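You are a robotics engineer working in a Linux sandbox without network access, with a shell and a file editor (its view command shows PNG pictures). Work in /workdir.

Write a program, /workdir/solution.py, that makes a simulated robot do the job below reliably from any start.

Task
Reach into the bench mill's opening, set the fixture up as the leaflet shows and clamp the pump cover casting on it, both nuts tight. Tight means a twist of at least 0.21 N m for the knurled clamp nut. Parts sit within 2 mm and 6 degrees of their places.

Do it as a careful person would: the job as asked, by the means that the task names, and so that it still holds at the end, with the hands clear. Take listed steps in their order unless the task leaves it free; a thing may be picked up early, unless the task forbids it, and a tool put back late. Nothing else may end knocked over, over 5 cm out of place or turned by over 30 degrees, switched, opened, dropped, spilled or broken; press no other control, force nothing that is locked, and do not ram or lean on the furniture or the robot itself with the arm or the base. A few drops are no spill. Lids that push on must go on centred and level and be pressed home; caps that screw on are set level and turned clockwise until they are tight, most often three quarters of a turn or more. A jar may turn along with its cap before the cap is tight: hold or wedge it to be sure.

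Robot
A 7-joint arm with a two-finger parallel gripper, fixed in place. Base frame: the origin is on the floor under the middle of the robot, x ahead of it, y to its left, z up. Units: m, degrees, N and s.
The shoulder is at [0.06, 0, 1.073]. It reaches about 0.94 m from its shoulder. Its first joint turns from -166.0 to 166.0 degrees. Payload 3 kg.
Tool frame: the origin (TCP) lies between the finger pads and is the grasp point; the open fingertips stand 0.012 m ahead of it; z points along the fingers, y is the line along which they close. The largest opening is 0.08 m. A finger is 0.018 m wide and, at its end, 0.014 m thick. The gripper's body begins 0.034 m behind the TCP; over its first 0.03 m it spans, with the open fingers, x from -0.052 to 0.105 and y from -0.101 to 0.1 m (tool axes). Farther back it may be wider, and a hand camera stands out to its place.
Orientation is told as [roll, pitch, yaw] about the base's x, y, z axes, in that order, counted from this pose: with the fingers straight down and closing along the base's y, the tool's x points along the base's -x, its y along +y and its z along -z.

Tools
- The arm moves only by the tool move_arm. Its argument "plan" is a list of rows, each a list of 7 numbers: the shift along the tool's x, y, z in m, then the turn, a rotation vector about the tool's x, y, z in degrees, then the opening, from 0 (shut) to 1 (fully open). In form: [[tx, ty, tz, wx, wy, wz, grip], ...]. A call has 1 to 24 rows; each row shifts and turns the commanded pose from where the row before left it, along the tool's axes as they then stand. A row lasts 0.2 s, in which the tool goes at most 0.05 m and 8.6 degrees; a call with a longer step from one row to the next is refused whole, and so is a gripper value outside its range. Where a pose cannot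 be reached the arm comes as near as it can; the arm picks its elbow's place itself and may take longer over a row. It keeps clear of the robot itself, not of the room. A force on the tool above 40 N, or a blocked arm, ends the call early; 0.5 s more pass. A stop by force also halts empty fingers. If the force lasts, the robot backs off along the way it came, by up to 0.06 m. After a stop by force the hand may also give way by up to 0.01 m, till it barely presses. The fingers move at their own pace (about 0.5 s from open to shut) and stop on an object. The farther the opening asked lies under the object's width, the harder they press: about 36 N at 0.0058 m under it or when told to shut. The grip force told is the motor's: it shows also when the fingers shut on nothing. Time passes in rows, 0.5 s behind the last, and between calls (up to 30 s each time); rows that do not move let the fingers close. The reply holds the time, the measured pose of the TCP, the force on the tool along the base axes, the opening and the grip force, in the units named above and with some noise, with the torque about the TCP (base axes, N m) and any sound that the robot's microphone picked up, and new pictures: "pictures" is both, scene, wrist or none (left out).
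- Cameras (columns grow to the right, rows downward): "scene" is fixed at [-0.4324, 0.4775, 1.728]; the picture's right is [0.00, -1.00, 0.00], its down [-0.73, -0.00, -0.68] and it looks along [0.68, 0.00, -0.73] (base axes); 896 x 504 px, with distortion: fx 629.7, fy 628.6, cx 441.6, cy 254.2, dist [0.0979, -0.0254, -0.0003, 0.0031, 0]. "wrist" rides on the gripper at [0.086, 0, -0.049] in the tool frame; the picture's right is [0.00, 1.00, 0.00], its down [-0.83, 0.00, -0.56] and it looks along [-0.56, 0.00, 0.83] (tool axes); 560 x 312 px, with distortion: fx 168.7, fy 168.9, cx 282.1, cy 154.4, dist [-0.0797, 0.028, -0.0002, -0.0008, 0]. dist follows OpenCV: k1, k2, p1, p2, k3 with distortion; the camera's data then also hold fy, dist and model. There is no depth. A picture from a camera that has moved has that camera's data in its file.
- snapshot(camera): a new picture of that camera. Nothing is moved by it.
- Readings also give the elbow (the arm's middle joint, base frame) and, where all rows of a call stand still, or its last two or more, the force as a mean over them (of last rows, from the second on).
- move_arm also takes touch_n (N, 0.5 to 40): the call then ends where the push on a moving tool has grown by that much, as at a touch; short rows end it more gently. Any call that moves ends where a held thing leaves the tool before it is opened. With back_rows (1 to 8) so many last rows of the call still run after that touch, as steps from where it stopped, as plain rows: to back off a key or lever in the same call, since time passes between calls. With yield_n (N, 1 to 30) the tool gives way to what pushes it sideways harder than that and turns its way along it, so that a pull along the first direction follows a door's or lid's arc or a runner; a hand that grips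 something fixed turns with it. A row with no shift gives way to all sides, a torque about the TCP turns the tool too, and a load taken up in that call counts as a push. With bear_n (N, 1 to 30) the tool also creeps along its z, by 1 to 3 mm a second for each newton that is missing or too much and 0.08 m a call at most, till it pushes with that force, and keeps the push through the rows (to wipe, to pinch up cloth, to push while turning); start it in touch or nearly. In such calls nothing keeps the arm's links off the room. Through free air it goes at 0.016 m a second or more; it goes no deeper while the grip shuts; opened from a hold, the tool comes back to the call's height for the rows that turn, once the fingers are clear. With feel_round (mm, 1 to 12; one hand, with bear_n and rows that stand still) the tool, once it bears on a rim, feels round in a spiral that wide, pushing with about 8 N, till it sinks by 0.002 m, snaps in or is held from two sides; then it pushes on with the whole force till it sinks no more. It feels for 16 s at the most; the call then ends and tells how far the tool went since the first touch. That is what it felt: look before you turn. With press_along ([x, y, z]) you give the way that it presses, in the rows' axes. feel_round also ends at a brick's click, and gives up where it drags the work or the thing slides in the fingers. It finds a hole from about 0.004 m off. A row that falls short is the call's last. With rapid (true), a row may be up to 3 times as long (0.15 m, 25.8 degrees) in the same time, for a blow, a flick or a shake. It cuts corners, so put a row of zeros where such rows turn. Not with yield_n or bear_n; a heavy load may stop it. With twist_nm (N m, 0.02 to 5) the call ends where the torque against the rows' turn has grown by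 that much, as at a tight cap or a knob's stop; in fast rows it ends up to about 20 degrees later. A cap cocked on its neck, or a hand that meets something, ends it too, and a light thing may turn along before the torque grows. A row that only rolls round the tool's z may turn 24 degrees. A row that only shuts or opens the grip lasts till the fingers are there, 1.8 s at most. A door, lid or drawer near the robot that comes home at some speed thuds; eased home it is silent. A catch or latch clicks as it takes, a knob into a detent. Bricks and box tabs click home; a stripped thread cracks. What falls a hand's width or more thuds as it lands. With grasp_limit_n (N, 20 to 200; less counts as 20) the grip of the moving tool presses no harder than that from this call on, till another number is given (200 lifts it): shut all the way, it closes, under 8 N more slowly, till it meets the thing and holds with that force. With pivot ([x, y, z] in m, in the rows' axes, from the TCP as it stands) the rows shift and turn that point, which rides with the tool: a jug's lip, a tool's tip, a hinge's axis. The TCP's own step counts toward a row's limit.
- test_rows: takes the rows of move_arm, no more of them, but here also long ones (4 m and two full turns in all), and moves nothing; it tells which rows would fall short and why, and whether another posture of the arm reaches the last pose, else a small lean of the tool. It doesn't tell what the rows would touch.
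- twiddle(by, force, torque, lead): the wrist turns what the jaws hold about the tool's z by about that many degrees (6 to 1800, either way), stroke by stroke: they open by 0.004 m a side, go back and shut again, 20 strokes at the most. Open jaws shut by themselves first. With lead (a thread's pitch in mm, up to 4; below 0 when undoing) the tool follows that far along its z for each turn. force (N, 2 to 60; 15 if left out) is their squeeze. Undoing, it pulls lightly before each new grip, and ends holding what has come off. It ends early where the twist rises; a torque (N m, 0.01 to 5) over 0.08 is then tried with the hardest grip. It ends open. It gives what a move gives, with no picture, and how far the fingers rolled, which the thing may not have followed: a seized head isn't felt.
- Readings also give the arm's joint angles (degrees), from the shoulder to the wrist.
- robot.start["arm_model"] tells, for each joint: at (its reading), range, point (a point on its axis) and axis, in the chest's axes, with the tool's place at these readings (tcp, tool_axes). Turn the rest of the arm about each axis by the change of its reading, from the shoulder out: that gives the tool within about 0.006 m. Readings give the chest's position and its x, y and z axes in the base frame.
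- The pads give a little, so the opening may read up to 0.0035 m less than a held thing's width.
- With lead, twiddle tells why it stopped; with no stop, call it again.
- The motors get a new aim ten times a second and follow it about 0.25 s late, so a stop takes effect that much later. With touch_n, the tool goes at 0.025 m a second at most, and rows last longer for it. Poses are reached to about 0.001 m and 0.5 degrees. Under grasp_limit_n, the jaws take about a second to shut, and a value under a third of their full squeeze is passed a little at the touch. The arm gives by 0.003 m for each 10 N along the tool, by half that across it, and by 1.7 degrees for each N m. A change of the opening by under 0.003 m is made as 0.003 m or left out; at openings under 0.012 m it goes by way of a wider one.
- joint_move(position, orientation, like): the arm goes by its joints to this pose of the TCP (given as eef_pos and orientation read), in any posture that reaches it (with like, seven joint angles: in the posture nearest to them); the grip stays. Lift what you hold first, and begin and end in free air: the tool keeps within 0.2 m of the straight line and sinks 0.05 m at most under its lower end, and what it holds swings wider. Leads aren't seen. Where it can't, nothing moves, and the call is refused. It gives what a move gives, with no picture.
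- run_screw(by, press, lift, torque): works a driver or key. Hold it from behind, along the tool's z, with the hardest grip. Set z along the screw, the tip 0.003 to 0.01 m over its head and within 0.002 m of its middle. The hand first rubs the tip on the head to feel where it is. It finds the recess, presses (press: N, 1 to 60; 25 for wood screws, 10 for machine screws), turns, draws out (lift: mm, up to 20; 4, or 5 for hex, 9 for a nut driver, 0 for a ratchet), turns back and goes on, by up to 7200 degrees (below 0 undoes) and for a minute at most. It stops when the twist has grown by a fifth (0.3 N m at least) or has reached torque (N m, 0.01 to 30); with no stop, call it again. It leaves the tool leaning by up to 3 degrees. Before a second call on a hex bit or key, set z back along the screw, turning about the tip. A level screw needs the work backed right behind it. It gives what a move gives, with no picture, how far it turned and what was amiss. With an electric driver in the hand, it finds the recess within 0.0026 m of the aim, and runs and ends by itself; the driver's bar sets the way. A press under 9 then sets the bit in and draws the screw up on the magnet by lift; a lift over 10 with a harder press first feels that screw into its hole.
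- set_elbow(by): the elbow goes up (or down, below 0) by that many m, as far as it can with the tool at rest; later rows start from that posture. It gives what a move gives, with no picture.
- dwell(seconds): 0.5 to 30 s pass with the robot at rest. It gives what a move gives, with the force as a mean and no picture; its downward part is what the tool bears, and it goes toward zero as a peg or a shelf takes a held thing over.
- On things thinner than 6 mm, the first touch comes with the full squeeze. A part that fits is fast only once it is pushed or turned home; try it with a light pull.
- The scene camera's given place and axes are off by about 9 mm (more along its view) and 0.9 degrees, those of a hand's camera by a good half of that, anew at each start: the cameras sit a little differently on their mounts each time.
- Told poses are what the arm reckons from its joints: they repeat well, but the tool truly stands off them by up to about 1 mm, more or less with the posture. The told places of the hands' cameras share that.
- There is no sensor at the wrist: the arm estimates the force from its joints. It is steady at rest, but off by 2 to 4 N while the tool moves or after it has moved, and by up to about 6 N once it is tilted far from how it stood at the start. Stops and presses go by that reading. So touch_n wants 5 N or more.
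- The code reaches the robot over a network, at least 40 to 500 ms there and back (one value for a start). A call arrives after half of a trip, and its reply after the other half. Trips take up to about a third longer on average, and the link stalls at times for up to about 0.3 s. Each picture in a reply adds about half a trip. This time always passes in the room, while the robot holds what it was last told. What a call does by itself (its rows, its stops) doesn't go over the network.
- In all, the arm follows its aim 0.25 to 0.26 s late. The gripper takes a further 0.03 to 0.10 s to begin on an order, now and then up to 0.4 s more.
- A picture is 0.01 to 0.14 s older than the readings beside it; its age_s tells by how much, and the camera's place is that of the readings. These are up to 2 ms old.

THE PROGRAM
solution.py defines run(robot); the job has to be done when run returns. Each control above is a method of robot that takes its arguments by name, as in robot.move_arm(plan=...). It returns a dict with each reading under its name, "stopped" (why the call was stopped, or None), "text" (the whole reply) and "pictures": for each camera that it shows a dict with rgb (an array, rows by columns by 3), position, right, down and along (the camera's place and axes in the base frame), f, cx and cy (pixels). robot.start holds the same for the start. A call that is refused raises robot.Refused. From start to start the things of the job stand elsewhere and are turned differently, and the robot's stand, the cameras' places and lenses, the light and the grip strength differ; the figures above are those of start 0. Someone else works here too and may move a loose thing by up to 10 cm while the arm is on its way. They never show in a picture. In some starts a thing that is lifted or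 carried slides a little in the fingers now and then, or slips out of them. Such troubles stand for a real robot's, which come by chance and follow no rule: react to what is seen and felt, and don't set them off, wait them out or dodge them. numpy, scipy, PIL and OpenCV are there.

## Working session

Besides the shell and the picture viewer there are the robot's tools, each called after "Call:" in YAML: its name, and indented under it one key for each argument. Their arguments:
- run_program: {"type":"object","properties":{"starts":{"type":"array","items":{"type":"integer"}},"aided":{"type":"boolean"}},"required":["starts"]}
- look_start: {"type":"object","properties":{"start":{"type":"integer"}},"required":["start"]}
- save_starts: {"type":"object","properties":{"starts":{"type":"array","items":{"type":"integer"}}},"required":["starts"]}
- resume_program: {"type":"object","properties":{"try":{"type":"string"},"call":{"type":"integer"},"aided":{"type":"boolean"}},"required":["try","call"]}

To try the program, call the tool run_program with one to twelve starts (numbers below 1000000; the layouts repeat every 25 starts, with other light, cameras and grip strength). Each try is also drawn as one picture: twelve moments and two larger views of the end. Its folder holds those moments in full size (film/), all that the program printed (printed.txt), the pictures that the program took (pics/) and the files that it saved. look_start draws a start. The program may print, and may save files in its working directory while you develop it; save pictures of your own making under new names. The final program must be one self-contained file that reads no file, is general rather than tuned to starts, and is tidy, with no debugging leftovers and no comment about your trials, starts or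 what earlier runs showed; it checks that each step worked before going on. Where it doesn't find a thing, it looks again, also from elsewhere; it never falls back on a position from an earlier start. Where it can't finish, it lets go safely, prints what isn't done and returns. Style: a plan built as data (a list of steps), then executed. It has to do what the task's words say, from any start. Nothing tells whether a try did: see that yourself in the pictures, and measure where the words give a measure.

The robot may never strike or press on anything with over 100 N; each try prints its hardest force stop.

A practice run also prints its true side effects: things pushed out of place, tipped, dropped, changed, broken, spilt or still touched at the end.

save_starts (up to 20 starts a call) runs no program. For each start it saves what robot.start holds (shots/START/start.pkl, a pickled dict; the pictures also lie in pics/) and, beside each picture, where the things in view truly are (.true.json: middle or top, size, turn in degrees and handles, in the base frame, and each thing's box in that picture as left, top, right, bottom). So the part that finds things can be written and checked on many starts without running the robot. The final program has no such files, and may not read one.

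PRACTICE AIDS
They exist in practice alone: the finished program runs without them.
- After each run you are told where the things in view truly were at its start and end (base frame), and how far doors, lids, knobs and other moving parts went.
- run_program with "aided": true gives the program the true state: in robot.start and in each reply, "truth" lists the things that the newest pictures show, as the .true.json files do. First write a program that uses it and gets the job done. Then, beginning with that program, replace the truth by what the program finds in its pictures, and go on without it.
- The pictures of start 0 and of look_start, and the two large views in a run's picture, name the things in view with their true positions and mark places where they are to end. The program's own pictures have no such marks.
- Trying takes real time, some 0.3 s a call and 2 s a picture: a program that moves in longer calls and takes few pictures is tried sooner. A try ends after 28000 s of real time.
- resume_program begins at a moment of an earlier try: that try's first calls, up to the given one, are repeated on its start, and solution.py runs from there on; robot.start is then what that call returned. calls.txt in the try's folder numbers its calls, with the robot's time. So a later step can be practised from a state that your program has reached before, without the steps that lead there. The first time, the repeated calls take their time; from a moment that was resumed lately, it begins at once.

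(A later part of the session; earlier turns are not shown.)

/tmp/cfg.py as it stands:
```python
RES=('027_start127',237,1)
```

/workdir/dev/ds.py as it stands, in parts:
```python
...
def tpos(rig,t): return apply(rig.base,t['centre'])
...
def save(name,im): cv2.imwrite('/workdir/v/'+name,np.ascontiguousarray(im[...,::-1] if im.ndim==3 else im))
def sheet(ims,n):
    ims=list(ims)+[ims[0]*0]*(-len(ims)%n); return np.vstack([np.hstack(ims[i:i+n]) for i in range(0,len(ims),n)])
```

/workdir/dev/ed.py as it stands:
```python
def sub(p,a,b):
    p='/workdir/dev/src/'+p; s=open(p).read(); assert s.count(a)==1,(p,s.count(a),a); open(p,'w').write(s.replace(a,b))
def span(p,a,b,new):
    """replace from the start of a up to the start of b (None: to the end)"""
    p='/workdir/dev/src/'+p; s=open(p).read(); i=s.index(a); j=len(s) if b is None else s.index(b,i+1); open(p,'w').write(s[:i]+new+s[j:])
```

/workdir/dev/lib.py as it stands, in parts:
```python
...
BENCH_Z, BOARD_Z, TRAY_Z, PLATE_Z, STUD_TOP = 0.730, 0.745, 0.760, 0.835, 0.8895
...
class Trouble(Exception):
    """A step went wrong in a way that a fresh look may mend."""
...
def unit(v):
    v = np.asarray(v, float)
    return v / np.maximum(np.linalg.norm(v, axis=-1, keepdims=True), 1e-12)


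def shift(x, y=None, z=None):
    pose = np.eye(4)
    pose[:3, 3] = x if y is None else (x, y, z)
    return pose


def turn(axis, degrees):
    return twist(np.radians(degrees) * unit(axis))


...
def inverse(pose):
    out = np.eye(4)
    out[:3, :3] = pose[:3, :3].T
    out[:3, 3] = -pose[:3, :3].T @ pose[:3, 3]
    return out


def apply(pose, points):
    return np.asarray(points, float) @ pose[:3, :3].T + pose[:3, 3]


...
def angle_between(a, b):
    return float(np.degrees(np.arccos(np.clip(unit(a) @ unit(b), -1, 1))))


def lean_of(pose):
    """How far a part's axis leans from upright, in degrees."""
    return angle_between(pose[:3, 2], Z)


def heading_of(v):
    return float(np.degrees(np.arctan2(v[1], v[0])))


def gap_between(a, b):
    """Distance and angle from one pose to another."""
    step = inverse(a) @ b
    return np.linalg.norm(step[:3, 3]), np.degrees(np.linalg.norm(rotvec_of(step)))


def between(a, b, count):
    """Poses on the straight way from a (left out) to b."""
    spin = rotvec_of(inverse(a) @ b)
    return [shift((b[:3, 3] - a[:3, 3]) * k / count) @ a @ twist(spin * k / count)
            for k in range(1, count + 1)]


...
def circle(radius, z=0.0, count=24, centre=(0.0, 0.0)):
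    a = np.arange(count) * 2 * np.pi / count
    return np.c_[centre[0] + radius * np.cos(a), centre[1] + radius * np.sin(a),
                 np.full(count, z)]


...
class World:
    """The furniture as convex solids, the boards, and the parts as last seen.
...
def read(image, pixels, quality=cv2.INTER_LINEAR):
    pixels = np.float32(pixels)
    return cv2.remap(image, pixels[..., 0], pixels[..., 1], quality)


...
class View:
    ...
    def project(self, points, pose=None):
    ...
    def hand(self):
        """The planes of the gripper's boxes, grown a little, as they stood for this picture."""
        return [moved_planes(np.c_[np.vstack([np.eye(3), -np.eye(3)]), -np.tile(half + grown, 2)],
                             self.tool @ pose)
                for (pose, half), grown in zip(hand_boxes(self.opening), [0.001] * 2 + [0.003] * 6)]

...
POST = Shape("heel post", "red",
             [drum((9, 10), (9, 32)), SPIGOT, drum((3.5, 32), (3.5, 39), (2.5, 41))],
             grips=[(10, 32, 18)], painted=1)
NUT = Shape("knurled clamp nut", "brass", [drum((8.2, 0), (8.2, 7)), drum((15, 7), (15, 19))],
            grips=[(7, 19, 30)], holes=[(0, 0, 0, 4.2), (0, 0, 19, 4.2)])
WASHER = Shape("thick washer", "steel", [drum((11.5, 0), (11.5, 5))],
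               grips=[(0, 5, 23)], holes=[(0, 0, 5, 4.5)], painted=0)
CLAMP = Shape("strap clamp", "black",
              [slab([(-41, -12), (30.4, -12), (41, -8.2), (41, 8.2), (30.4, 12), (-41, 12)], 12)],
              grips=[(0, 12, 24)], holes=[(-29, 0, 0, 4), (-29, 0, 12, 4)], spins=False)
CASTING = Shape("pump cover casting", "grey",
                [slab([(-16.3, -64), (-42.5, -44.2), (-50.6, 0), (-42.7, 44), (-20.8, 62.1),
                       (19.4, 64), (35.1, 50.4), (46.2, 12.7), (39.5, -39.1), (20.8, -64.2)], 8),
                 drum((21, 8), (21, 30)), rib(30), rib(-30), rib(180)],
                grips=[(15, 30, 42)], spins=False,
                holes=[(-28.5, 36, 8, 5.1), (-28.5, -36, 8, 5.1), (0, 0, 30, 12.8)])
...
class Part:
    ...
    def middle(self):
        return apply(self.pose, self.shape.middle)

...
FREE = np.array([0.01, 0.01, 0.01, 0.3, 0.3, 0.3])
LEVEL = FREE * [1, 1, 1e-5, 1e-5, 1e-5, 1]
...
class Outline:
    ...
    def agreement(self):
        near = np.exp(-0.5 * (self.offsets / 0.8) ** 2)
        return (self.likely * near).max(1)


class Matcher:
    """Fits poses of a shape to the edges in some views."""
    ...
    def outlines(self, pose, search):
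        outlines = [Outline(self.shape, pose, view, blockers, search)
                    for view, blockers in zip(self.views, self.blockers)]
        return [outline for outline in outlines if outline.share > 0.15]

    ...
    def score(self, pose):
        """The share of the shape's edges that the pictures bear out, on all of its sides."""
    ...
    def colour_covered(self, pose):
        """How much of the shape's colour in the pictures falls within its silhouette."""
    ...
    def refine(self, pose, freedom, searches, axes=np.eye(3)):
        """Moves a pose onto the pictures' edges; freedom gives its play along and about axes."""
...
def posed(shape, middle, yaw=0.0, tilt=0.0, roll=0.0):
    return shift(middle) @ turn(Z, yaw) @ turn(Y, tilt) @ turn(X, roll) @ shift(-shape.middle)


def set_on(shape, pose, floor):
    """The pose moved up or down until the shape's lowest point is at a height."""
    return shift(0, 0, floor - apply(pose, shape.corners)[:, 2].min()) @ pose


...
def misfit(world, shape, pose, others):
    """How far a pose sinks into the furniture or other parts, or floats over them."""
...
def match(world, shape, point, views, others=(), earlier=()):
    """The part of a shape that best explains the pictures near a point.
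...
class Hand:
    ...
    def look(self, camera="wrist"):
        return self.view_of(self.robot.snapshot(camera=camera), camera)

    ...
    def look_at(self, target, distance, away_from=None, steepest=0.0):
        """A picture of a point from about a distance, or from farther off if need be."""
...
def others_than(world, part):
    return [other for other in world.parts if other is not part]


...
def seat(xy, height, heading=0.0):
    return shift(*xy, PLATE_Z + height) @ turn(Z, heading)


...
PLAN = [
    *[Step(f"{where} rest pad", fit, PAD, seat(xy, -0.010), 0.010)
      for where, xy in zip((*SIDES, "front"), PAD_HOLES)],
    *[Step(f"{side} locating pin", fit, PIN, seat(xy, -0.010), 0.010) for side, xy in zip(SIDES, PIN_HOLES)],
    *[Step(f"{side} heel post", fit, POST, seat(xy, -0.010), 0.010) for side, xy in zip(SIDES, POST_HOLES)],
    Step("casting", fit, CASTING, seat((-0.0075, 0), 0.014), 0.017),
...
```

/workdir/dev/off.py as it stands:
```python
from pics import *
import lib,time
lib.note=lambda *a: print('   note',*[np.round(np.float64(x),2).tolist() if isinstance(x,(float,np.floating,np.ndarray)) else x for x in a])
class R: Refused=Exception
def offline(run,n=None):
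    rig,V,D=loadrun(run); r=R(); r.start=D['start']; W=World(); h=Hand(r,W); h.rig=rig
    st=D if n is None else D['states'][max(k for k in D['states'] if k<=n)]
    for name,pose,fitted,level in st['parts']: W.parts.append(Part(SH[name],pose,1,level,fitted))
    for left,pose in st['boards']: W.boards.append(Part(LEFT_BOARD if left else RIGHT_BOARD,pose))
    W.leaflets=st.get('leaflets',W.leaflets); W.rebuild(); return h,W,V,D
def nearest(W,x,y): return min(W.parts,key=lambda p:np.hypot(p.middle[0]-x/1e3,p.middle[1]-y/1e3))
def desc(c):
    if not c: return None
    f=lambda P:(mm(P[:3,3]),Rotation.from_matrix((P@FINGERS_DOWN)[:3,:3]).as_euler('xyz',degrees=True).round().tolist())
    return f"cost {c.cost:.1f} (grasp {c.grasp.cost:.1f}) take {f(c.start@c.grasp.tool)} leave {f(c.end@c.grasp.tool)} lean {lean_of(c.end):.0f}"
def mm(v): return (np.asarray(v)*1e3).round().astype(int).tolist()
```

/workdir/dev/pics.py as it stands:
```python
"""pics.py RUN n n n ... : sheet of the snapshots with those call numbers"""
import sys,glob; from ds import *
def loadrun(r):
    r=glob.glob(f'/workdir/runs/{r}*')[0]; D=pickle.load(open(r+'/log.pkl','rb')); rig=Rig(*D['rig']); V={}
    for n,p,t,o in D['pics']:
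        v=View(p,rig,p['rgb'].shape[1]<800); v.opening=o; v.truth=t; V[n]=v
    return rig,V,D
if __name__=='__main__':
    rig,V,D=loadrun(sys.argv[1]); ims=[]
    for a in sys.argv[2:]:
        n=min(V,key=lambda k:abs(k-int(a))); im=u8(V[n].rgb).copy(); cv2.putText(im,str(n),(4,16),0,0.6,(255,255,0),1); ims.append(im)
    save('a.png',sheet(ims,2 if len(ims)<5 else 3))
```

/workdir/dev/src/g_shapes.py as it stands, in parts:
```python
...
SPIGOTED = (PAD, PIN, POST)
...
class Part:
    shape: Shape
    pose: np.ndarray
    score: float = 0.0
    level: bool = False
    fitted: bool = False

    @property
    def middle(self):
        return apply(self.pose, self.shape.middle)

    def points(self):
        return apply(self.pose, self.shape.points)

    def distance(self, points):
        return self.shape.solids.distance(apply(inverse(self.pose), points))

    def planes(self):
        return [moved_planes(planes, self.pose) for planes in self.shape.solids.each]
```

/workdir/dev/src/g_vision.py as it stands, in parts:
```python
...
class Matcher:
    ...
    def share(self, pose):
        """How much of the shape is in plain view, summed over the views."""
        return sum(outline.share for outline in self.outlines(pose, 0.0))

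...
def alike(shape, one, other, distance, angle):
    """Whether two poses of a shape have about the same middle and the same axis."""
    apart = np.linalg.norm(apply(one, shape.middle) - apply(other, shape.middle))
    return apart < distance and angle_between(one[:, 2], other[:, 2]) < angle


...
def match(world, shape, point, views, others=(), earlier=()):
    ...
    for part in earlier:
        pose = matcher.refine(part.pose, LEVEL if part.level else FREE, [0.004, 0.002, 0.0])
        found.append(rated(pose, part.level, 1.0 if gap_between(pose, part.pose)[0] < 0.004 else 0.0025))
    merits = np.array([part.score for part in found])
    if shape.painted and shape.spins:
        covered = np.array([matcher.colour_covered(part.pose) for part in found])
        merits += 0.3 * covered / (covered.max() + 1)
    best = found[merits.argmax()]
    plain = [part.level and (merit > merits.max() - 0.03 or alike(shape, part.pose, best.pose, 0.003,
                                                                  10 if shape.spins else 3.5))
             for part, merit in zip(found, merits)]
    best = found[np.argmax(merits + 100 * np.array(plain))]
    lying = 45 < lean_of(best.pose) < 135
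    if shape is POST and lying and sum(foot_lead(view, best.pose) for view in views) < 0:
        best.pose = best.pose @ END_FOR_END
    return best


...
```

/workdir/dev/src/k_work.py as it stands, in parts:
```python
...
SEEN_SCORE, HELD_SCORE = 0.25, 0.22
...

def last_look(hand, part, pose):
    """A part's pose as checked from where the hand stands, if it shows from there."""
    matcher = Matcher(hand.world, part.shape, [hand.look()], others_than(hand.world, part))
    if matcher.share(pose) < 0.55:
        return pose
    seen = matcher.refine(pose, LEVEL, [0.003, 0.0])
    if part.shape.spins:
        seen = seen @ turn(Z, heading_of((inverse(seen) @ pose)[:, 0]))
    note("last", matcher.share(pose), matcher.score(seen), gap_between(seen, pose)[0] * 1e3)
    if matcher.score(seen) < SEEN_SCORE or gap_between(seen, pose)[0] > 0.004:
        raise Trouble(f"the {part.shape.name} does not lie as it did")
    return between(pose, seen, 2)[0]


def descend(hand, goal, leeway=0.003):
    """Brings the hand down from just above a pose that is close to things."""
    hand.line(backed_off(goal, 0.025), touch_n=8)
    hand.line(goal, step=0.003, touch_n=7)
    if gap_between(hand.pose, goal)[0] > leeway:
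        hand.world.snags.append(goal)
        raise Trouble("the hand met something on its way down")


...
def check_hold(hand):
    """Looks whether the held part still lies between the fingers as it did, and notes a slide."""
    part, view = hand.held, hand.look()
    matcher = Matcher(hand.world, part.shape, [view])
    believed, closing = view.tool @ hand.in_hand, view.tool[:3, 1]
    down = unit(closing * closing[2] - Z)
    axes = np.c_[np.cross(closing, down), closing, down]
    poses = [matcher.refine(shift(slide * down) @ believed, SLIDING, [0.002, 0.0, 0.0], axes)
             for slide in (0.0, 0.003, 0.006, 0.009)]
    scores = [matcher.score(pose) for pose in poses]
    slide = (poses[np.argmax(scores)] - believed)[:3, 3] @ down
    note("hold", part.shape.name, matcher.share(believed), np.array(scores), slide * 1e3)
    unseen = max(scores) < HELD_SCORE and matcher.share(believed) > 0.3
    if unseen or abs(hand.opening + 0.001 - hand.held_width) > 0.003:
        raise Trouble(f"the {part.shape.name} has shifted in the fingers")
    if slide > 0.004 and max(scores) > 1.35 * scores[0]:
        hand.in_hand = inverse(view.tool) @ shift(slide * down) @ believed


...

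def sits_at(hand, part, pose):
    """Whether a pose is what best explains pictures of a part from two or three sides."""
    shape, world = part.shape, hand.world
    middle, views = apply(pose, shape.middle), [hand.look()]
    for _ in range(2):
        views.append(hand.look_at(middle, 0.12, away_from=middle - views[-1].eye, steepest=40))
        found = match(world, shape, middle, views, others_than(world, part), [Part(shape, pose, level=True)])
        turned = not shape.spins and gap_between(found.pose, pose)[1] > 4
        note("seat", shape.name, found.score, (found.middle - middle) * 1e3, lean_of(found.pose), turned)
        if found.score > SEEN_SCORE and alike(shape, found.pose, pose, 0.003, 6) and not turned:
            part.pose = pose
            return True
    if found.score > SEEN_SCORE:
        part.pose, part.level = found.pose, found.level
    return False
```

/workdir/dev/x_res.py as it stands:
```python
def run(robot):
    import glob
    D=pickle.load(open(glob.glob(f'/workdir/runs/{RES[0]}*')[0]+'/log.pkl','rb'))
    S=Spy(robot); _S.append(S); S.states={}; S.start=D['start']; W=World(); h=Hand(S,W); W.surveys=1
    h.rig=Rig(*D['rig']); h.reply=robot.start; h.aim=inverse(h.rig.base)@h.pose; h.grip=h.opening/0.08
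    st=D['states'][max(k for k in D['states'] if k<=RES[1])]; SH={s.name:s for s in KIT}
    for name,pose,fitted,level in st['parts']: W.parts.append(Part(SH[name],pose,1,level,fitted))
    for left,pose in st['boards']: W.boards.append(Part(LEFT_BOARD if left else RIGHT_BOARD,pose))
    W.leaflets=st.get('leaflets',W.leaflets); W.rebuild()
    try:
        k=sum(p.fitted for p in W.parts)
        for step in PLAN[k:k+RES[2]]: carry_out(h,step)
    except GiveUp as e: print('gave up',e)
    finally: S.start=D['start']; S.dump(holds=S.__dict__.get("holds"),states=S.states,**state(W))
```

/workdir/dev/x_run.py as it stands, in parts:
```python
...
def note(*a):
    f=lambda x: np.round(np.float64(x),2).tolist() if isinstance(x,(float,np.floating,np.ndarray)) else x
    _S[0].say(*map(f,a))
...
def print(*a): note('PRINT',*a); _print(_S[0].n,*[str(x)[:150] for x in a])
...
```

```bash
cd /workdir/dev; cat > t_a.py <<'E'
from off import *
h,W,V,D=offline('029_start141',305)
p=nearest(W,-22,236); print(mm(p.middle),lean_of(p.pose),p.level)
views=[V[308],V[312]]
print([(mm(tpos(h.rig,t)),t['tilt']) for t in V[308].truth if 'post' in t['name']])
oth=others_than(W,p); m=Matcher(W,POST,views,oth)
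f=match(W,POST,p.middle,views,oth,[p]); print(f.score,mm(f.middle),lean_of(f.pose),m.colour_covered(f.pose),misfit(W,POST,f.pose,oth))
q=m.refine(set_on(POST,posed(POST,f.middle),BENCH_Z),LEVEL,[0.004,0.002,0]); print(m.score(q),mm(apply(q,POST.middle)),m.colour_covered(q),misfit(W,POST,q,oth))
print([angle_between(v.eye-p.middle,Z) for v in views],angle_between(views[0].eye-p.middle,views[1].eye-p.middle))
ims=[]
for pose in (f.pose,q):
  for v,o in zip(views,m.outlines(pose,0)):
    u=v.project(p.middle[None])[0].round().astype(int)
    im=cv2.resize(u8(v.rgb[u[1]-35:u[1]+35,u[0]-35:u[0]+35]),None,fx=6,fy=6,interpolation=cv2.INTER_CUBIC)
    for x,a in zip(v.project(o.points),o.agreement()): cv2.circle(im,tuple(np.int32((x-u+35+.5)*6)),2,(int(255*(1-a)),int(255*a),255*int(a<.3)),-1)
    ims.append(im)
save('a.png',sheet(ims,2))
h,W,V,D=offline('029_start147',610)
p=nearest(W,-221,-177)
for n in (616,630,644):
    m=Matcher(W,NUT,[V[n]])
    for z in (1e-7,0.001,0.002,0.004):
        fr=LEVEL.copy(); fr[2]=z; q=m.refine(p.pose,fr,[0.003,0.0]); print(n,z,round(m.score(q),2),((q-p.pose)[:3,3]*1e3).round(1),angle_between(V[n].eye-p.middle,Z).round())
E
python t_a.py
```

```text
[-23, 238, 752] 11.857720851800604 False
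[([-22, 233, 750], 0), ([0, 116, 845], 0)]
0.48883614397993924 [-23, 236, 751] 10.045867247976497 529.7583 0.0014360398054122925
0.41343931696705527 [-22, 234, 751] 536.7411 0.0
[17.26763586795436, 49.2879760842811] 62.90387950991851Traceback (most recent call last):
  File "/workdir/dev/t_a.py", line 23, in <module>
    fr=LEVEL.copy(); fr[2]=z; q=m.refine(p.pose,fr,[0.003,0.0]); print(n,z,round(m.score(q),2),((q-p.pose)[:3,3]*1e3).round(1),angle_between(V[n].eye-p.middle,Z).round())
                                                                                                                               ^^^^^^^^^^^^^^^^^^^^^^^^^^^^^^^^^^^^^^^^
AttributeError: 'float' object has no attribute 'round'
```

View /workdir/v/a.png

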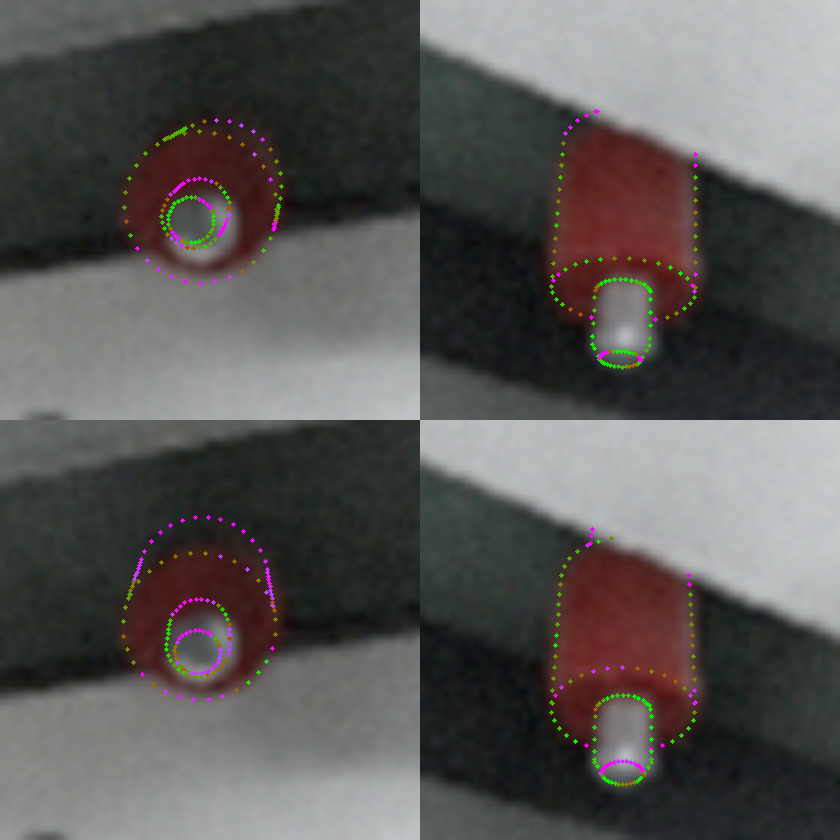

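```bash
cd /workdir/dev; cat > t_a.py <<'E'
from off import *
h,W,V,D=offline('029_start147',610)
p=nearest(W,-221,-177)
for n in (616,630,644):
    m=Matcher(W,NUT,[V[n]])
    for z in (1e-7,0.001,0.002,0.004):
        fr=LEVEL.copy(); fr[2]=z; q=m.refine(p.pose,fr,[0.003,0.0]); print(n,z,round(m.score(q),2),mm(10*(q-p.pose)[:3,3]),round(angle_between(V[n].eye-p.middle,Z)))
E
python t_a.py; grep -h "# last" ../runs/02[679]*/calls.log | awk '{print $5}' | sort -n | tail -30 | tr '\n' ' '; cat src/e_world.py | sed -n 60,179p
```

```text
616 1e-07 0.13 [33, 6, 0] 91
616 0.001 0.46 [-3, -5, 7] 91
616 0.002 0.47 [-3, -5, 7] 91
616 0.004 0.47 [-3, -5, 7] 91
630 1e-07 0.11 [43, 9, 0] 91
630 0.001 0.45 [0, -5, 9] 91
630 0.002 0.44 [0, -5, 9] 91
630 0.004 0.44 [0, -5, 9] 91
644 1e-07 0.19 [19, 2, 0] 91
644 0.001 0.4 [-2, -4, 6] 91
644 0.002 0.4 [-2, -4, 6] 91
644 0.004 0.4 [-2, -4, 6] 91
1.39 1.4 1.41 1.41 1.41 1.43 1.43 1.45 1.48 1.49 1.55 1.56 1.56 1.59 1.61 1.61 1.66 1.68 1.72 1.73 1.82 1.82 1.82 1.98 2.15 2.22 2.75 2.81 2.87 4.91               ((-0.053, -0.020), (-0.018, 0.018), (-0.093, -0.0435)),
              ((-0.042, 0.042), (-0.090, 0.090), (-0.155, -0.115)),
              ((0.030, 0.075), (-0.007, 0.007), (-0.112, -0.080))]
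    boxes = [(shift(np.mean(s, 1)), np.abs(np.diff(s)[:, 0]) / 2) for s in spans]
    return boxes + [(shift(0.099, 0, -0.074) @ turn(Y, -34), np.array([0.0135, 0.016, 0.016]))]


@lru_cache(maxsize=None)
def hand_points(opening):
    return np.unique(np.vstack([apply(pose, box_edges(0, half, 0.03))
                                for pose, half in hand_boxes(opening)]).round(5), axis=0)


class World:
    """The furniture as convex solids, the boards, and the parts as last seen.

    Mirages are matches of parts that turned out not to be there when the fingers closed.
    Snags are tool poses that the hand could not get to.
    """

    def __init__(self):
        self.boards = []
        self.leaflets = [shift(LEAFLET_CORNER) @ turn(Z, LEAFLET_HEADING)]
        self.parts = []
        self.mirages = []
        self.snags = []
        self.surveys = 0
        solids = [box_corners((BENCH_FRONT - 0.04, 0.6), (-1.5, 0.9), (0.6, BENCH_Z)),
                  box_corners((0.5, 0.6), (-1.5, 1.5), (0.0, 2.0)),
                  box_corners((0.185, 0.5), (-0.41, -0.235), (BENCH_Z, 0.765))]
        self.fixed = [hull_planes(corners) for corners in solids + self.mill_solids()]
        rims = [along_path([(x, s * y, z) for x, z in WALL_PROFILE[:5]], 0.006)
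                for s in (1, -1) for y in (MILL_SIDE, MILL_SIDE - WALL)]
        rims += [along_path([(xs[0], y, zs[1]), (xs[0], -y, zs[1]), (xs[1], -y, zs[1]), (xs[1], y, zs[1])],
                            0.006, closed=True) for xs, y, zs in MILL_BLOCKS if xs[1] < 0.1]
        rims += [circle(0.004, z, 6, xy) for xy in STUDS for z in np.arange(STUD_TOP, PLATE_Z, -0.006)]
        self.rims = np.vstack(rims)
        self.rebuild()

    @staticmethod
    def mill_solids():
        sides = (-MILL_SIDE, MILL_SIDE)
        solids = [box_corners(xs, (-y, y), zs) for xs, y, zs in MILL_BLOCKS]
        solids.append(box_corners((0.17, 0.5), sides, (0.93, 1.6)))
        solids += [np.vstack([circle(0.004, z, 6, xy) for z in (PLATE_Z, STUD_TOP)]) for xy in STUDS]
        for s in (1, -1):
            for edge in (WALL_PROFILE[:3], WALL_PROFILE[2:5]):
                outline = edge + [(0.5, edge[-1][1]), (0.5, BENCH_Z), (edge[0][0], BENCH_Z)]
                solids.append(np.array([(x, s * y, z) for x, z in outline
                                        for y in (MILL_SIDE, MILL_SIDE - WALL)]))
        return solids

    def rebuild(self):
        """Takes in the present poses of the boards and the leaflet."""
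        faces = [apply(pose, LEAFLET_FACE - (0.004, 0.002, 0)) for pose in self.leaflets]
        stands = [hull_planes(np.vstack([face, face[[0, 3]] + 2 * (face[1] - face[0]) * (1, 1, 0)]))
                  for face in faces]
        self.solids = Solids(self.fixed + stands + [board.planes()[0] for board in self.boards])
        self.pegs = [apply(board.pose, peg) for board in self.boards if board.shape is LEFT_BOARD
                     for peg in WASHER_PEGS]
        self.sockets = [np.r_[xy, PLATE_Z] for xy in PAD_HOLES + PIN_HOLES + POST_HOLES]
        self.sockets += [hole for board in self.boards for hole in apply(board.pose, board.shape.holes[:, :3])]
        self.edges = np.vstack([self.rims] + [board.points() for board in self.boards]
                               + [peg + circle(0.004, 0.004, 6) for peg in self.pegs]
                               + [along_path(face[:2], 0.006) for face in faces])

    def distance(self, points):
        return self.solids.distance(points)

    def floor_under(self, points):
        """Height of the level surface under each point."""
        x, y = np.moveaxis(np.asarray(points)[..., :2], -1, 0)
        z = np.full(x.shape, BENCH_Z)
        for board in self.boards:
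            z[board.distance(np.stack([x, y, np.full(x.shape, BOARD_Z - 0.005)], -1)) < 0] = BOARD_Z
        for xs, half_width, (_, height) in MILL_BLOCKS:
            z[(x > xs[0]) & (x < xs[1]) & (np.abs(y) < half_width)] = height
        return z

    def sockets_near(self, point, radius):
        return [mouth for mouth in self.sockets if np.linalg.norm((mouth - point)[:2]) < radius]

    def cloud(self, without=()):
        return np.vstack([self.edges] + [p.points() for p in self.parts if p not in without])

    def hand_room(self, poses, opening, without=(), reach=0.03):
        """For each tool pose, the gripper's distance from everything, capped at reach."""
        poses = np.asarray(poses).reshape(-1, 4, 4)
        own = hand_points(round(opening, 3))
        room = self.distance(own @ poses[:, :3, :3].swapaxes(1, 2) + poses[:, None, :3, 3]).min(1)
        room = np.minimum(room, reach)
        cloud = self.cloud(without)
        for k in np.flatnonzero(room > 0):
            room[k] = min(room[k], hand_distance(apply(inverse(poses[k]), cloud), opening, reach))
        return room

    def part_room(self, part, poses, without=()):
        """For each pose of a part, its distance from the furniture and the other parts."""
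        poses = np.asarray(poses).reshape(-1, 4, 4)
        points = part.shape.points @ poses[:, :3, :3].swapaxes(1, 2) + poses[:, None, :3, 3]
        others = cKDTree(self.cloud((part, *without))).query(points, distance_upper_bound=0.05)[0]
        return np.minimum(self.distance(points), others - 0.002).min(1)


@lru_cache(maxsize=None)
def stacked_hand_boxes(opening):
    poses, halves = zip(*hand_boxes(opening))
    return np.array([inverse(p) for p in poses]), np.array(halves)[:, None]


def hand_distance(points, opening, reach):
    """Least distance from points in the tool frame to the gripper."""
    near = points[box_distance(points, (0.034, 0, -0.072), (0.088, 0.104, 0.084)) < reach]
    if not len(near):
        return reach
    frames, halves = stacked_hand_boxes(round(opening, 3))
    local = near @ frames[:, :3, :3].swapaxes(1, 2) + frames[:, None, :3, 3]
    return min(reach, box_distance(local, 0, halves).min())
```

```bash
cd /workdir/dev; cat > t_sc.py <<'E'
import re,glob,sys,collections,numpy as np
S=collections.defaultdict(list);H=collections.defaultdict(list);P=collections.defaultdict(list)
for a in sys.argv[1:]:
  for f in sorted(glob.glob(f'/workdir/runs/{a}*/calls.log')):
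    L=open(f).read().split('\n')
    for i,l in enumerate(L):
        m=re.match(r'   # seat (.*?) ([\d.-]+) \[',l)
        if m: S[m[1]].append(float(m[2]))
        m=re.match(r'   # hold (.*?) ([\d.-]+) \[(.*?)\]',l)
        if m and float(m[2])>0.3: H[m[1]].append(max(map(float,m[3].split(','))))
        m=re.match(r'   # plan (.*?) \[.*?\] ([\d.]+) ([\d.]+)',l)
        if m: P[m[1]].append(float(m[3]))
for n,D in (('seat',S),('hold',H),('close',P)):
    for k,v in D.items(): print(n,k,len(v),np.sort(v)[:8],'median',np.median(v))
E
python t_sc.py 026 027 029
```

```text
seat brass rest pad 89 [0.33 0.39 0.42 0.43 0.43 0.45 0.45 0.46] median 0.58
seat locating pin 58 [0.36 0.38 0.41 0.43 0.45 0.45 0.46 0.47] median 0.56
seat heel post 60 [0.38 0.39 0.44 0.45 0.46 0.46 0.46 0.46] median 0.555
seat pump cover casting 29 [0.33 0.34 0.34 0.35 0.36 0.36 0.36 0.37] median 0.45
seat strap clamp 58 [0.29 0.32 0.35 0.36 0.37 0.37 0.37 0.38] median 0.43
seat thick washer 58 [0.27 0.5  0.51 0.51 0.52 0.52 0.52 0.53] median 0.585
seat knurled clamp nut 126 [0.26 0.27 0.28 0.3  0.3  0.31 0.32 0.32] median 0.57
hold brass rest pad 87 [0.27 0.28 0.28 0.29 0.3  0.31 0.32 0.33] median 0.44
hold locating pin 58 [0.33 0.34 0.34 0.35 0.36 0.36 0.36 0.38] median 0.46499999999999997
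hold heel post 59 [0.28 0.29 0.29 0.31 0.31 0.33 0.33 0.33] median 0.47
hold pump cover casting 29 [0.27 0.29 0.3  0.33 0.35 0.37 0.37 0.38] median 0.45
hold strap clamp 60 [0.19 0.32 0.33 0.33 0.34 0.35 0.36 0.36] median 0.49
hold thick washer 58 [0.42 0.43 0.44 0.44 0.44 0.44 0.45 0.45] median 0.555
hold knurled clamp nut 57 [0.39 0.42 0.45 0.46 0.46 0.47 0.48 0.49] median 0.58
close brass rest pad 109 [0.38 0.41 0.44 0.45 0.46 0.46 0.48 0.51] median 0.66
close locating pin 62 [0.34 0.49 0.49 0.5  0.51 0.51 0.53 0.55] median 0.645
close heel post 63 [0.44 0.47 0.47 0.49 0.49 0.5  0.51 0.51] median 0.59
close pump cover casting 30 [0.4  0.45 0.45 0.48 0.48 0.49 0.5  0.5 ] median 0.58
close strap clamp 94 [0.41 0.42 0.44 0.44 0.44 0.45 0.45 0.46] median 0.6
close thick washer 58 [0.39 0.39 0.44 0.44 0.46 0.47 0.47 0.48] median 0.56
close knurled clamp nut 71 [0.46 0.48 0.52 0.53 0.56 0.57 0.57 0.57] median 0.68
```

```bash
cd /workdir/dev; cat > t_seat.py <<'E'
from off import *
import re
rows=[]
for run in [r.split('/')[-1] for a in sys.argv[1:] for r in sorted(glob.glob(f'/workdir/runs/{a}*'))]:
    rig,V,D=loadrun(run); snaps=[]; 
    for l in open(f'/workdir/runs/{run}/calls.log'):
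        m=re.match(r'(\d+) snap',l)
        if m: snaps.append(int(m[1]))
        m=re.match(r'   # STEP (.*) cpu',l)
        if m: k=[s.name for s in PLAN].index(m[1]); step=PLAN[k]
        if l.startswith('   # seat') and step.shape in (CLAMP,CASTING,WASHER):
            W=World(); oth=[Part(s.shape,s.seat,fitted=True) for s in PLAN[:k]]
            views=[V[n] for n in snaps[-2:]]; m=Matcher(W,step.shape,views,oth)
            lv=m.refine(step.seat,LEVEL,[0.004,0.002,0])
            fr=max((m.refine(shift(0,0,dz)@lv,FREE,[0.004,0.002,0,0]) for dz in (0,0.004)),key=m.score)
            d=apply(fr,step.shape.middle)-apply(step.seat,step.shape.middle)
            rows.append((step.shape.name,run,step.name,round(m.score(lv),2),round(m.score(fr),2),round(d[2]*1e3,1),round(lean_of(fr),1)))
            for v in views:
                for x in ('slopes','inks','pallor','hand'): v.__dict__.pop(x,None)
for s in (CASTING,CLAMP,WASHER):
    R=[r for r in rows if r[0]==s.name]
    print(s.name,len(R),'median dz',np.median([r[5] for r in R]))
    for r in sorted(R,key=lambda r:-abs(r[5]))[:5]: print('  dz',r[1:])
    for r in sorted(R,key=lambda r:-r[6])[:4]: print('  lean',r[1:])
E
time python t_seat.py 026 027 029
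```

```text
pump cover casting 29 median dz 0.0
  dz ('029_start137', 'casting', 0.36, 0.36, np.float64(0.4), 0.4)
  dz ('029_start147', 'casting', 0.33, 0.33, np.float64(0.4), 0.9)
  dz ('027_start125', 'casting', 0.47, 0.49, np.float64(-0.3), 0.9)
  dz ('029_start139', 'casting', 0.46, 0.45, np.float64(-0.3), 0.1)
  dz ('029_start141', 'casting', 0.45, 0.45, np.float64(-0.3), 0.8)
  lean ('029_start143', 'casting', 0.45, 0.46, np.float64(-0.1), 1.0)
  lean ('026_start118', 'casting', 0.34, 0.35, np.float64(0.2), 0.9)
  lean ('026_start119', 'casting', 0.41, 0.42, np.float64(0.1), 0.9)
  lean ('027_start125', 'casting', 0.47, 0.49, np.float64(-0.3), 0.9)
strap clamp 58 median dz 0.1
  dz ('027_start127', 'right strap clamp', 0.29, 0.54, np.float64(5.6), 8.0)
  dz ('026_start124', 'left strap clamp', 0.37, 0.37, np.float64(1.1), 0.8)
  dz ('029_start146', 'right strap clamp', 0.47, 0.5, np.float64(-1.0), 0.3)
  dz ('029_start143', 'left strap clamp', 0.51, 0.54, np.float64(0.9), 0.4)
  dz ('029_start145', 'right strap clamp', 0.41, 0.47, np.float64(0.8), 0.5)
  lean ('027_start127', 'right strap clamp', 0.29, 0.54, np.float64(5.6), 8.0)
  lean ('026_start118', 'right strap clamp', 0.32, 0.33, np.float64(0.2), 2.9)
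  lean ('029_start137', 'right strap clamp', 0.37, 0.39, np.float64(0.3), 2.1)
  lean ('027_start126', 'left strap clamp', 0.36, 0.37, np.float64(-0.7), 1.8)
thick washer 58 median dz 0.2
  dz ('027_start127', 'right washer', 0.27, 0.58, np.float64(5.8), 4.7)
  dz ('026_start124', 'right washer', 0.52, 0.57, np.float64(1.7), 10.1)
  dz ('027_start136', 'right washer', 0.58, 0.64, np.float64(1.0), 2.8)
  dz ('029_start145', 'right washer', 0.53, 0.56, np.float64(1.0), 4.3)
  dz ('029_start143', 'right washer', 0.63, 0.71, np.float64(0.9), 6.0)
  lean ('026_start124', 'right washer', 0.52, 0.57, np.float64(1.7), 10.1)
  lean ('029_start137', 'right washer', 0.53, 0.67, np.float64(0.7), 8.4)
  lean ('029_start146', 'right washer', 0.57, 0.7, np.float64(0.5), 7.6)
  lean ('029_start140', 'right washer', 0.65, 0.72, np.float64(0.6), 6.3)
real	0m37.406s
user	0m40.361s
sys	0m2.693s
```

```bash
cd /workdir/dev; cat > /tmp/e.py <<'E'
import sys; sys.path.insert(0,'/workdir/dev')
from ed import *
span('k_work.py','def last_look(','def descend(','''def doubt(part, what):
    """Raises a trouble that rests on one picture, but only once, as the part is then looked at closely."""
    if what not in part.doubts:
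        part.doubts.add(what)
        raise Trouble(f"the {part.shape.name} {what}")


def last_look(hand, part, pose):
    """A part's pose as checked from where the hand stands, if it shows from there."""
    view = hand.look()
    matcher = Matcher(hand.world, part.shape, [view], others_than(hand.world, part))
    if matcher.share(pose) < 0.55:
        return pose
    grazing = (1 - unit(view.eye - part.middle)[2] ** 2) ** 2
    seen = matcher.refine(pose, LEVEL + np.r_[0.001 * grazing * Z, 0, 0, 0], [0.003, 0.0])
    if part.shape.spins:
        seen = seen @ turn(Z, heading_of((inverse(seen) @ pose)[:, 0]))
    note("last", matcher.share(pose), matcher.score(seen), gap_between(seen, pose)[0] * 1e3)
    if matcher.score(seen) < SEEN_SCORE or gap_between(seen, pose)[0] > 0.004:
        doubt(part, "does not lie as it did")
        return pose
    seen[2, 3] = pose[2, 3]
    return between(pose, seen, 2)[0]


''')
sub('k_work.py','''    unseen = max(scores) < HELD_SCORE and matcher.share(believed) > 0.3
    if unseen or abs(hand.opening + 0.001 - hand.held_width) > 0.003:
        raise Trouble(f"the {part.shape.name} has shifted in the fingers")
    if slide''','''    if abs(hand.opening + 0.001 - hand.held_width) > 0.003:
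        raise Trouble(f"the {part.shape.name} has turned in the fingers")
    if max(scores) < HELD_SCORE and matcher.share(believed) > 0.3:
        doubt(part, "has shifted in the fingers")
    elif slide''')
span('k_work.py','def sits_at(','ZZZZ','') if False else None
s=open('/workdir/dev/src/k_work.py').read(); i=s.index('def sits_at(')
s=s[:i]+'''def riding_high(world, part, views, others):
    """A part as it is if it stands clearly higher than its match has it, or else the match."""
    matcher = Matcher(world, part.shape, views, others)
    pose = matcher.refine(shift(0, 0, 0.004) @ part.pose, FREE, [0.004, 0.002, 0.0, 0.0])
    raised = Part(part.shape, pose, matcher.score(pose))
    return raised if raised.middle[2] > part.middle[2] + 0.003 and raised.score > 1.3 * part.score else part


def sits_at(hand, part, pose):
    """Whether a pose is what best explains pictures of a part from two or three sides."""
    shape, world, others = part.shape, hand.world, others_than(hand.world, part)
    middle, views = apply(pose, shape.middle), [hand.look()]
    for _ in range(2):
        views.append(hand.look_at(middle, 0.12, away_from=middle - views[-1].eye, steepest=40))
        found = match(world, shape, middle, views, others, [Part(shape, pose, level=True)])
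        found = riding_high(world, found, views, others)
        turned = not shape.spins and gap_between(found.pose, pose)[1] > 4
        note("seat", shape.name, found.score, (found.middle - middle) * 1e3, lean_of(found.pose), turned)
        if found.score > SEEN_SCORE and alike(shape, found.pose, pose, 0.003, 6) and not turned:
            part.pose = pose
            return True
    if found.score > SEEN_SCORE:
        part.pose, part.level = found.pose, found.level
    return False


'''
open('/workdir/dev/src/k_work.py','w').write(s)
sub('g_shapes.py','''    fitted: bool = False
''','''    fitted: bool = False
    doubts: set = field(default_factory=set)
''')
sub('g_vision.py','''    plain = [part.level and (merit > merits.max() - 0.03 or alike(shape, part.pose, best.pose, 0.003,
                                                                  10 if shape.spins else 3.5))
             for part, merit in zip(found, merits)]
''','''    slight = (0.004, 14) if shape in SPIGOTED else (0.003, 10 if shape.spins else 3.5)
    plain = [part.level and (merit > merits.max() - 0.03 or alike(shape, part.pose, best.pose, *slight))
             for part, merit in zip(found, merits)]
''')
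E
python /tmp/e.py; python build.py x_log.py x_run.py; cat > t_seat2.py <<'E'
from off import *
import re
rows=[]
for run in [r.split('/')[-1] for a in sys.argv[1:] for r in sorted(glob.glob(f'/workdir/runs/{a}*'))]:
    rig,V,D=loadrun(run); snaps=[]; 
    for l in open(f'/workdir/runs/{run}/calls.log'):
        m=re.match(r'(\d+) snap',l)
        if m: snaps.append(int(m[1]))
        m=re.match(r'   # STEP (.*) cpu',l)
        if m: k=[s.name for s in PLAN].index(m[1]); step=PLAN[k]
        if l.startswith('   # seat'):
            W=World(); oth=[Part(s.shape,s.seat,fitted=True) for s in PLAN[:k] if not(s.shape is NUT and np.allclose(s.seat[:2],step.seat[:2]))]
            views=[V[n] for n in snaps[-2:]]; m=Matcher(W,step.shape,views,oth)
            lv=m.refine(step.seat,LEVEL,[0.004,0.002,0]); p=Part(step.shape,lv,m.score(lv))
            pose=m.refine(shift(0,0,0.004)@lv,FREE,[0.004,0.002,0,0]); dz=apply(pose,p.shape.middle)[2]-p.middle[2]; r=m.score(pose)/p.score
            if dz>0.002 and r>1.0: print(run,step.name,'dz %.1f ratio %.2f'%(dz*1e3,r),'HIGH' if riding_high(W,p,views,oth) is not p else '')
            for v in views:
                for x in ('slopes','inks','pallor','hand'): v.__dict__.pop(x,None)
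E
time python t_seat2.py 026 027 029; grep -n "doubt" src/*.py | cut -c1-140
```

```text
027_start127 right strap clamp dz 5.6 ratio 1.88 HIGH
027_start127 right washer dz 5.8 ratio 2.10 HIGH
027_start127 right nut tight dz 5.5 ratio 2.21 HIGH
027_start127 right nut tight dz 5.3 ratio 2.78 HIGH
027_start127 right nut tight dz 4.8 ratio 2.43 HIGH
027_start127 right nut tight dz 5.0 ratio 2.36 HIGH
027_start127 right nut tight dz 5.0 ratio 2.50 HIGH
027_start127 right nut tight dz 4.7 ratio 2.53 HIGH
027_start127 right nut tight dz 5.0 ratio 2.57 HIGH
027_start127 right nut tight dz 4.6 ratio 2.42 HIGH
027_start127 right nut tight dz 4.6 ratio 2.70 HIGH
027_start127 right nut tight dz 4.9 ratio 2.54 HIGH
027_start127 right nut tight dz 4.6 ratio 1.65 HIGH
027_start127 right nut tight dz 4.6 ratio 2.40 HIGH
027_start127 right nut tight dz 5.2 ratio 2.33 HIGH
027_start127 right nut tight dz 4.7 ratio 2.80 HIGH
029_start142 front rest pad dz 2.1 ratio 1.02 
src/g_shapes.py:116:    doubts: set = field(default_factory=set)
src/i_stock.py:58:    world, doubtful, examined = hand.world, [], []
src/i_stock.py:65:                doubtful.append((rank / 50 - part.score, part.middle if part.score > 0.3 else point))
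src/i_stock.py:66:    for _, point in sorted(doubtful, key=lambda spot: spot[0])[:2 * missing(world, shape) + 3]:
src/j_grasp.py:13:    doubt: it serves only to move the part.
src/j_grasp.py:19:    doubt: float = 0.0
src/j_grasp.py:73:    doubt = slope + skew
src/j_grasp.py:74:    return Grasp(inverse(part.pose) @ tool, sides.sum(), 3 * doubt + min(shallow, 2), True, doubt)
src/k_work.py:28:def doubt(part, what):
src/k_work.py:30:    if what not in part.doubts:
src/k_work.py:31:        part.doubts.add(what)
src/k_work.py:47:        doubt(part, "does not lie as it did")
src/k_work.py:113:        doubt(part, "has shifted in the fingers")
src/l_job.py:20:    stroke = (not carry or carry.grasp.doubt > 0.5) and plan_shoving(hand, part)
src/l_job.py:21:    note("tidy", carry and carry.grasp.rough, carry and carry.grasp.doubt, carry and carry.cost, carry and lean_of(carry.end
real	1m22.968s
user	1m24.836s
sys	0m2.552s
```

```bash
cd /workdir/dev; sed -i 's/def doubt(part, what)/def suspect(part, what)/; s/        doubt(part, /        suspect(part, /; s/part\.doubts/part.suspicions/' src/k_work.py; sed -i 's/    doubts: set/    suspicions: set/' src/g_shapes.py; grep -ih "crack\|sound" ../runs/02[679]*/calls.log | sed 's/.*sound/sound/' | cut -c1-80 | sort | uniq -c | sort -rn | head; echo "RES=('029_start147',602,3)" > /tmp/cfg.py; python build.py x_log.py x_run.py /tmp/cfg.py x_res.py
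```

```text
(no output)
```

Call:
resume_program:
  try: "029_start147"
  call: 601
  aided: true

```text
start 147: the program ran to its end; ended at 1557 s after 74 calls; force stops 0; side effects: none; picture: runs/030_start147/film.png
truly, at the start (base frame, m): brass rest pad middle [0.578, 0.43, 0.742], turned -64.0 degrees; brass rest pad middle [0.445, 0.332, 0.742], turned 17.0 degrees; brass rest pad middle [0.484, -0.067, 0.742], turned -87.0 degrees; locating pin middle [0.47, 0.124, 0.75], turned -132.0 degrees; heel post middle [0.506, 0.424, 0.739], turned -173.0 degrees; strap clamp middle [0.498, -0.244, 0.751], turned -148.0 degrees; thick washer middle [0.513, 0.34, 0.755], turned 0.0 degrees; locating pin middle [0.661, 0.438, 0.75], turned -66.0 degrees; heel post middle [0.457, 0.217, 0.75], turned 153.0 degrees; strap clamp middle [0.597, -0.323, 0.751], turned -16.0 degrees; thick washer middle [0.513, 0.28, 0.755], turned 0.0 degrees; pump cover casting middle [0.733, -0.327, 0.745], turned -81.0 degrees; knurled clamp nut middle [0.495, -0.128, 0.739], turned 129.0 degrees; knurled clamp nut middle [0.524, -0.385, 0.754], turned 13.0 degrees; parts board middle [0.533, -0.325, 0.737], turned -89.0 degrees
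truly, at the end (base frame, m): locating pin middle [0.64, 0.026, 0.845], turned -84.0 degrees; heel post middle [0.676, -0.126, 0.845], turned 103.0 degrees; strap clamp middle [0.676, -0.096, 0.863], turned -90.0 degrees; thick washer middle [0.676, -0.096, 0.871], turned 93.0 degrees; locating pin middle [0.64, -0.046, 0.845], turned 18.0 degrees; heel post middle [0.676, 0.106, 0.845], turned -130.0 degrees; strap clamp middle [0.676, 0.076, 0.863], turned 90.0 degrees; thick washer middle [0.676, 0.076, 0.871], turned 22.0 degrees; pump cover casting middle [0.667, -0.01, 0.864], turned -90.0 degrees; knurled clamp nut middle [0.676, -0.096, 0.883], turned 69.0 degrees; knurled clamp nut middle [0.676, 0.076, 0.883], turned -33.0 degrees; parts board middle [0.533, -0.325, 0.737], turned -89.0 degrees; aluminium billet middle [0.878, -0.3, 0.742], turned -95.0 degrees; aluminium billet middle [0.888, -0.38, 0.745], turned -88.0 degrees; aluminium billet middle [0.963, -0.33, 0.74], turned -81.0 degrees
```

```bash
cd /workdir/dev; python build.py x_log.py x_run.py; cat build.py
```

```text
import glob,sys
src=''.join(open(f).read() for f in sorted(glob.glob('/workdir/dev/src/*.py')))
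open('/workdir/dev/lib.py','w').write(src)
out=src+''.join('\n'+open(f).read() for f in sys.argv[1:])
open('/workdir/solution.py','w').write(out.rstrip('\n')+'\n')
```

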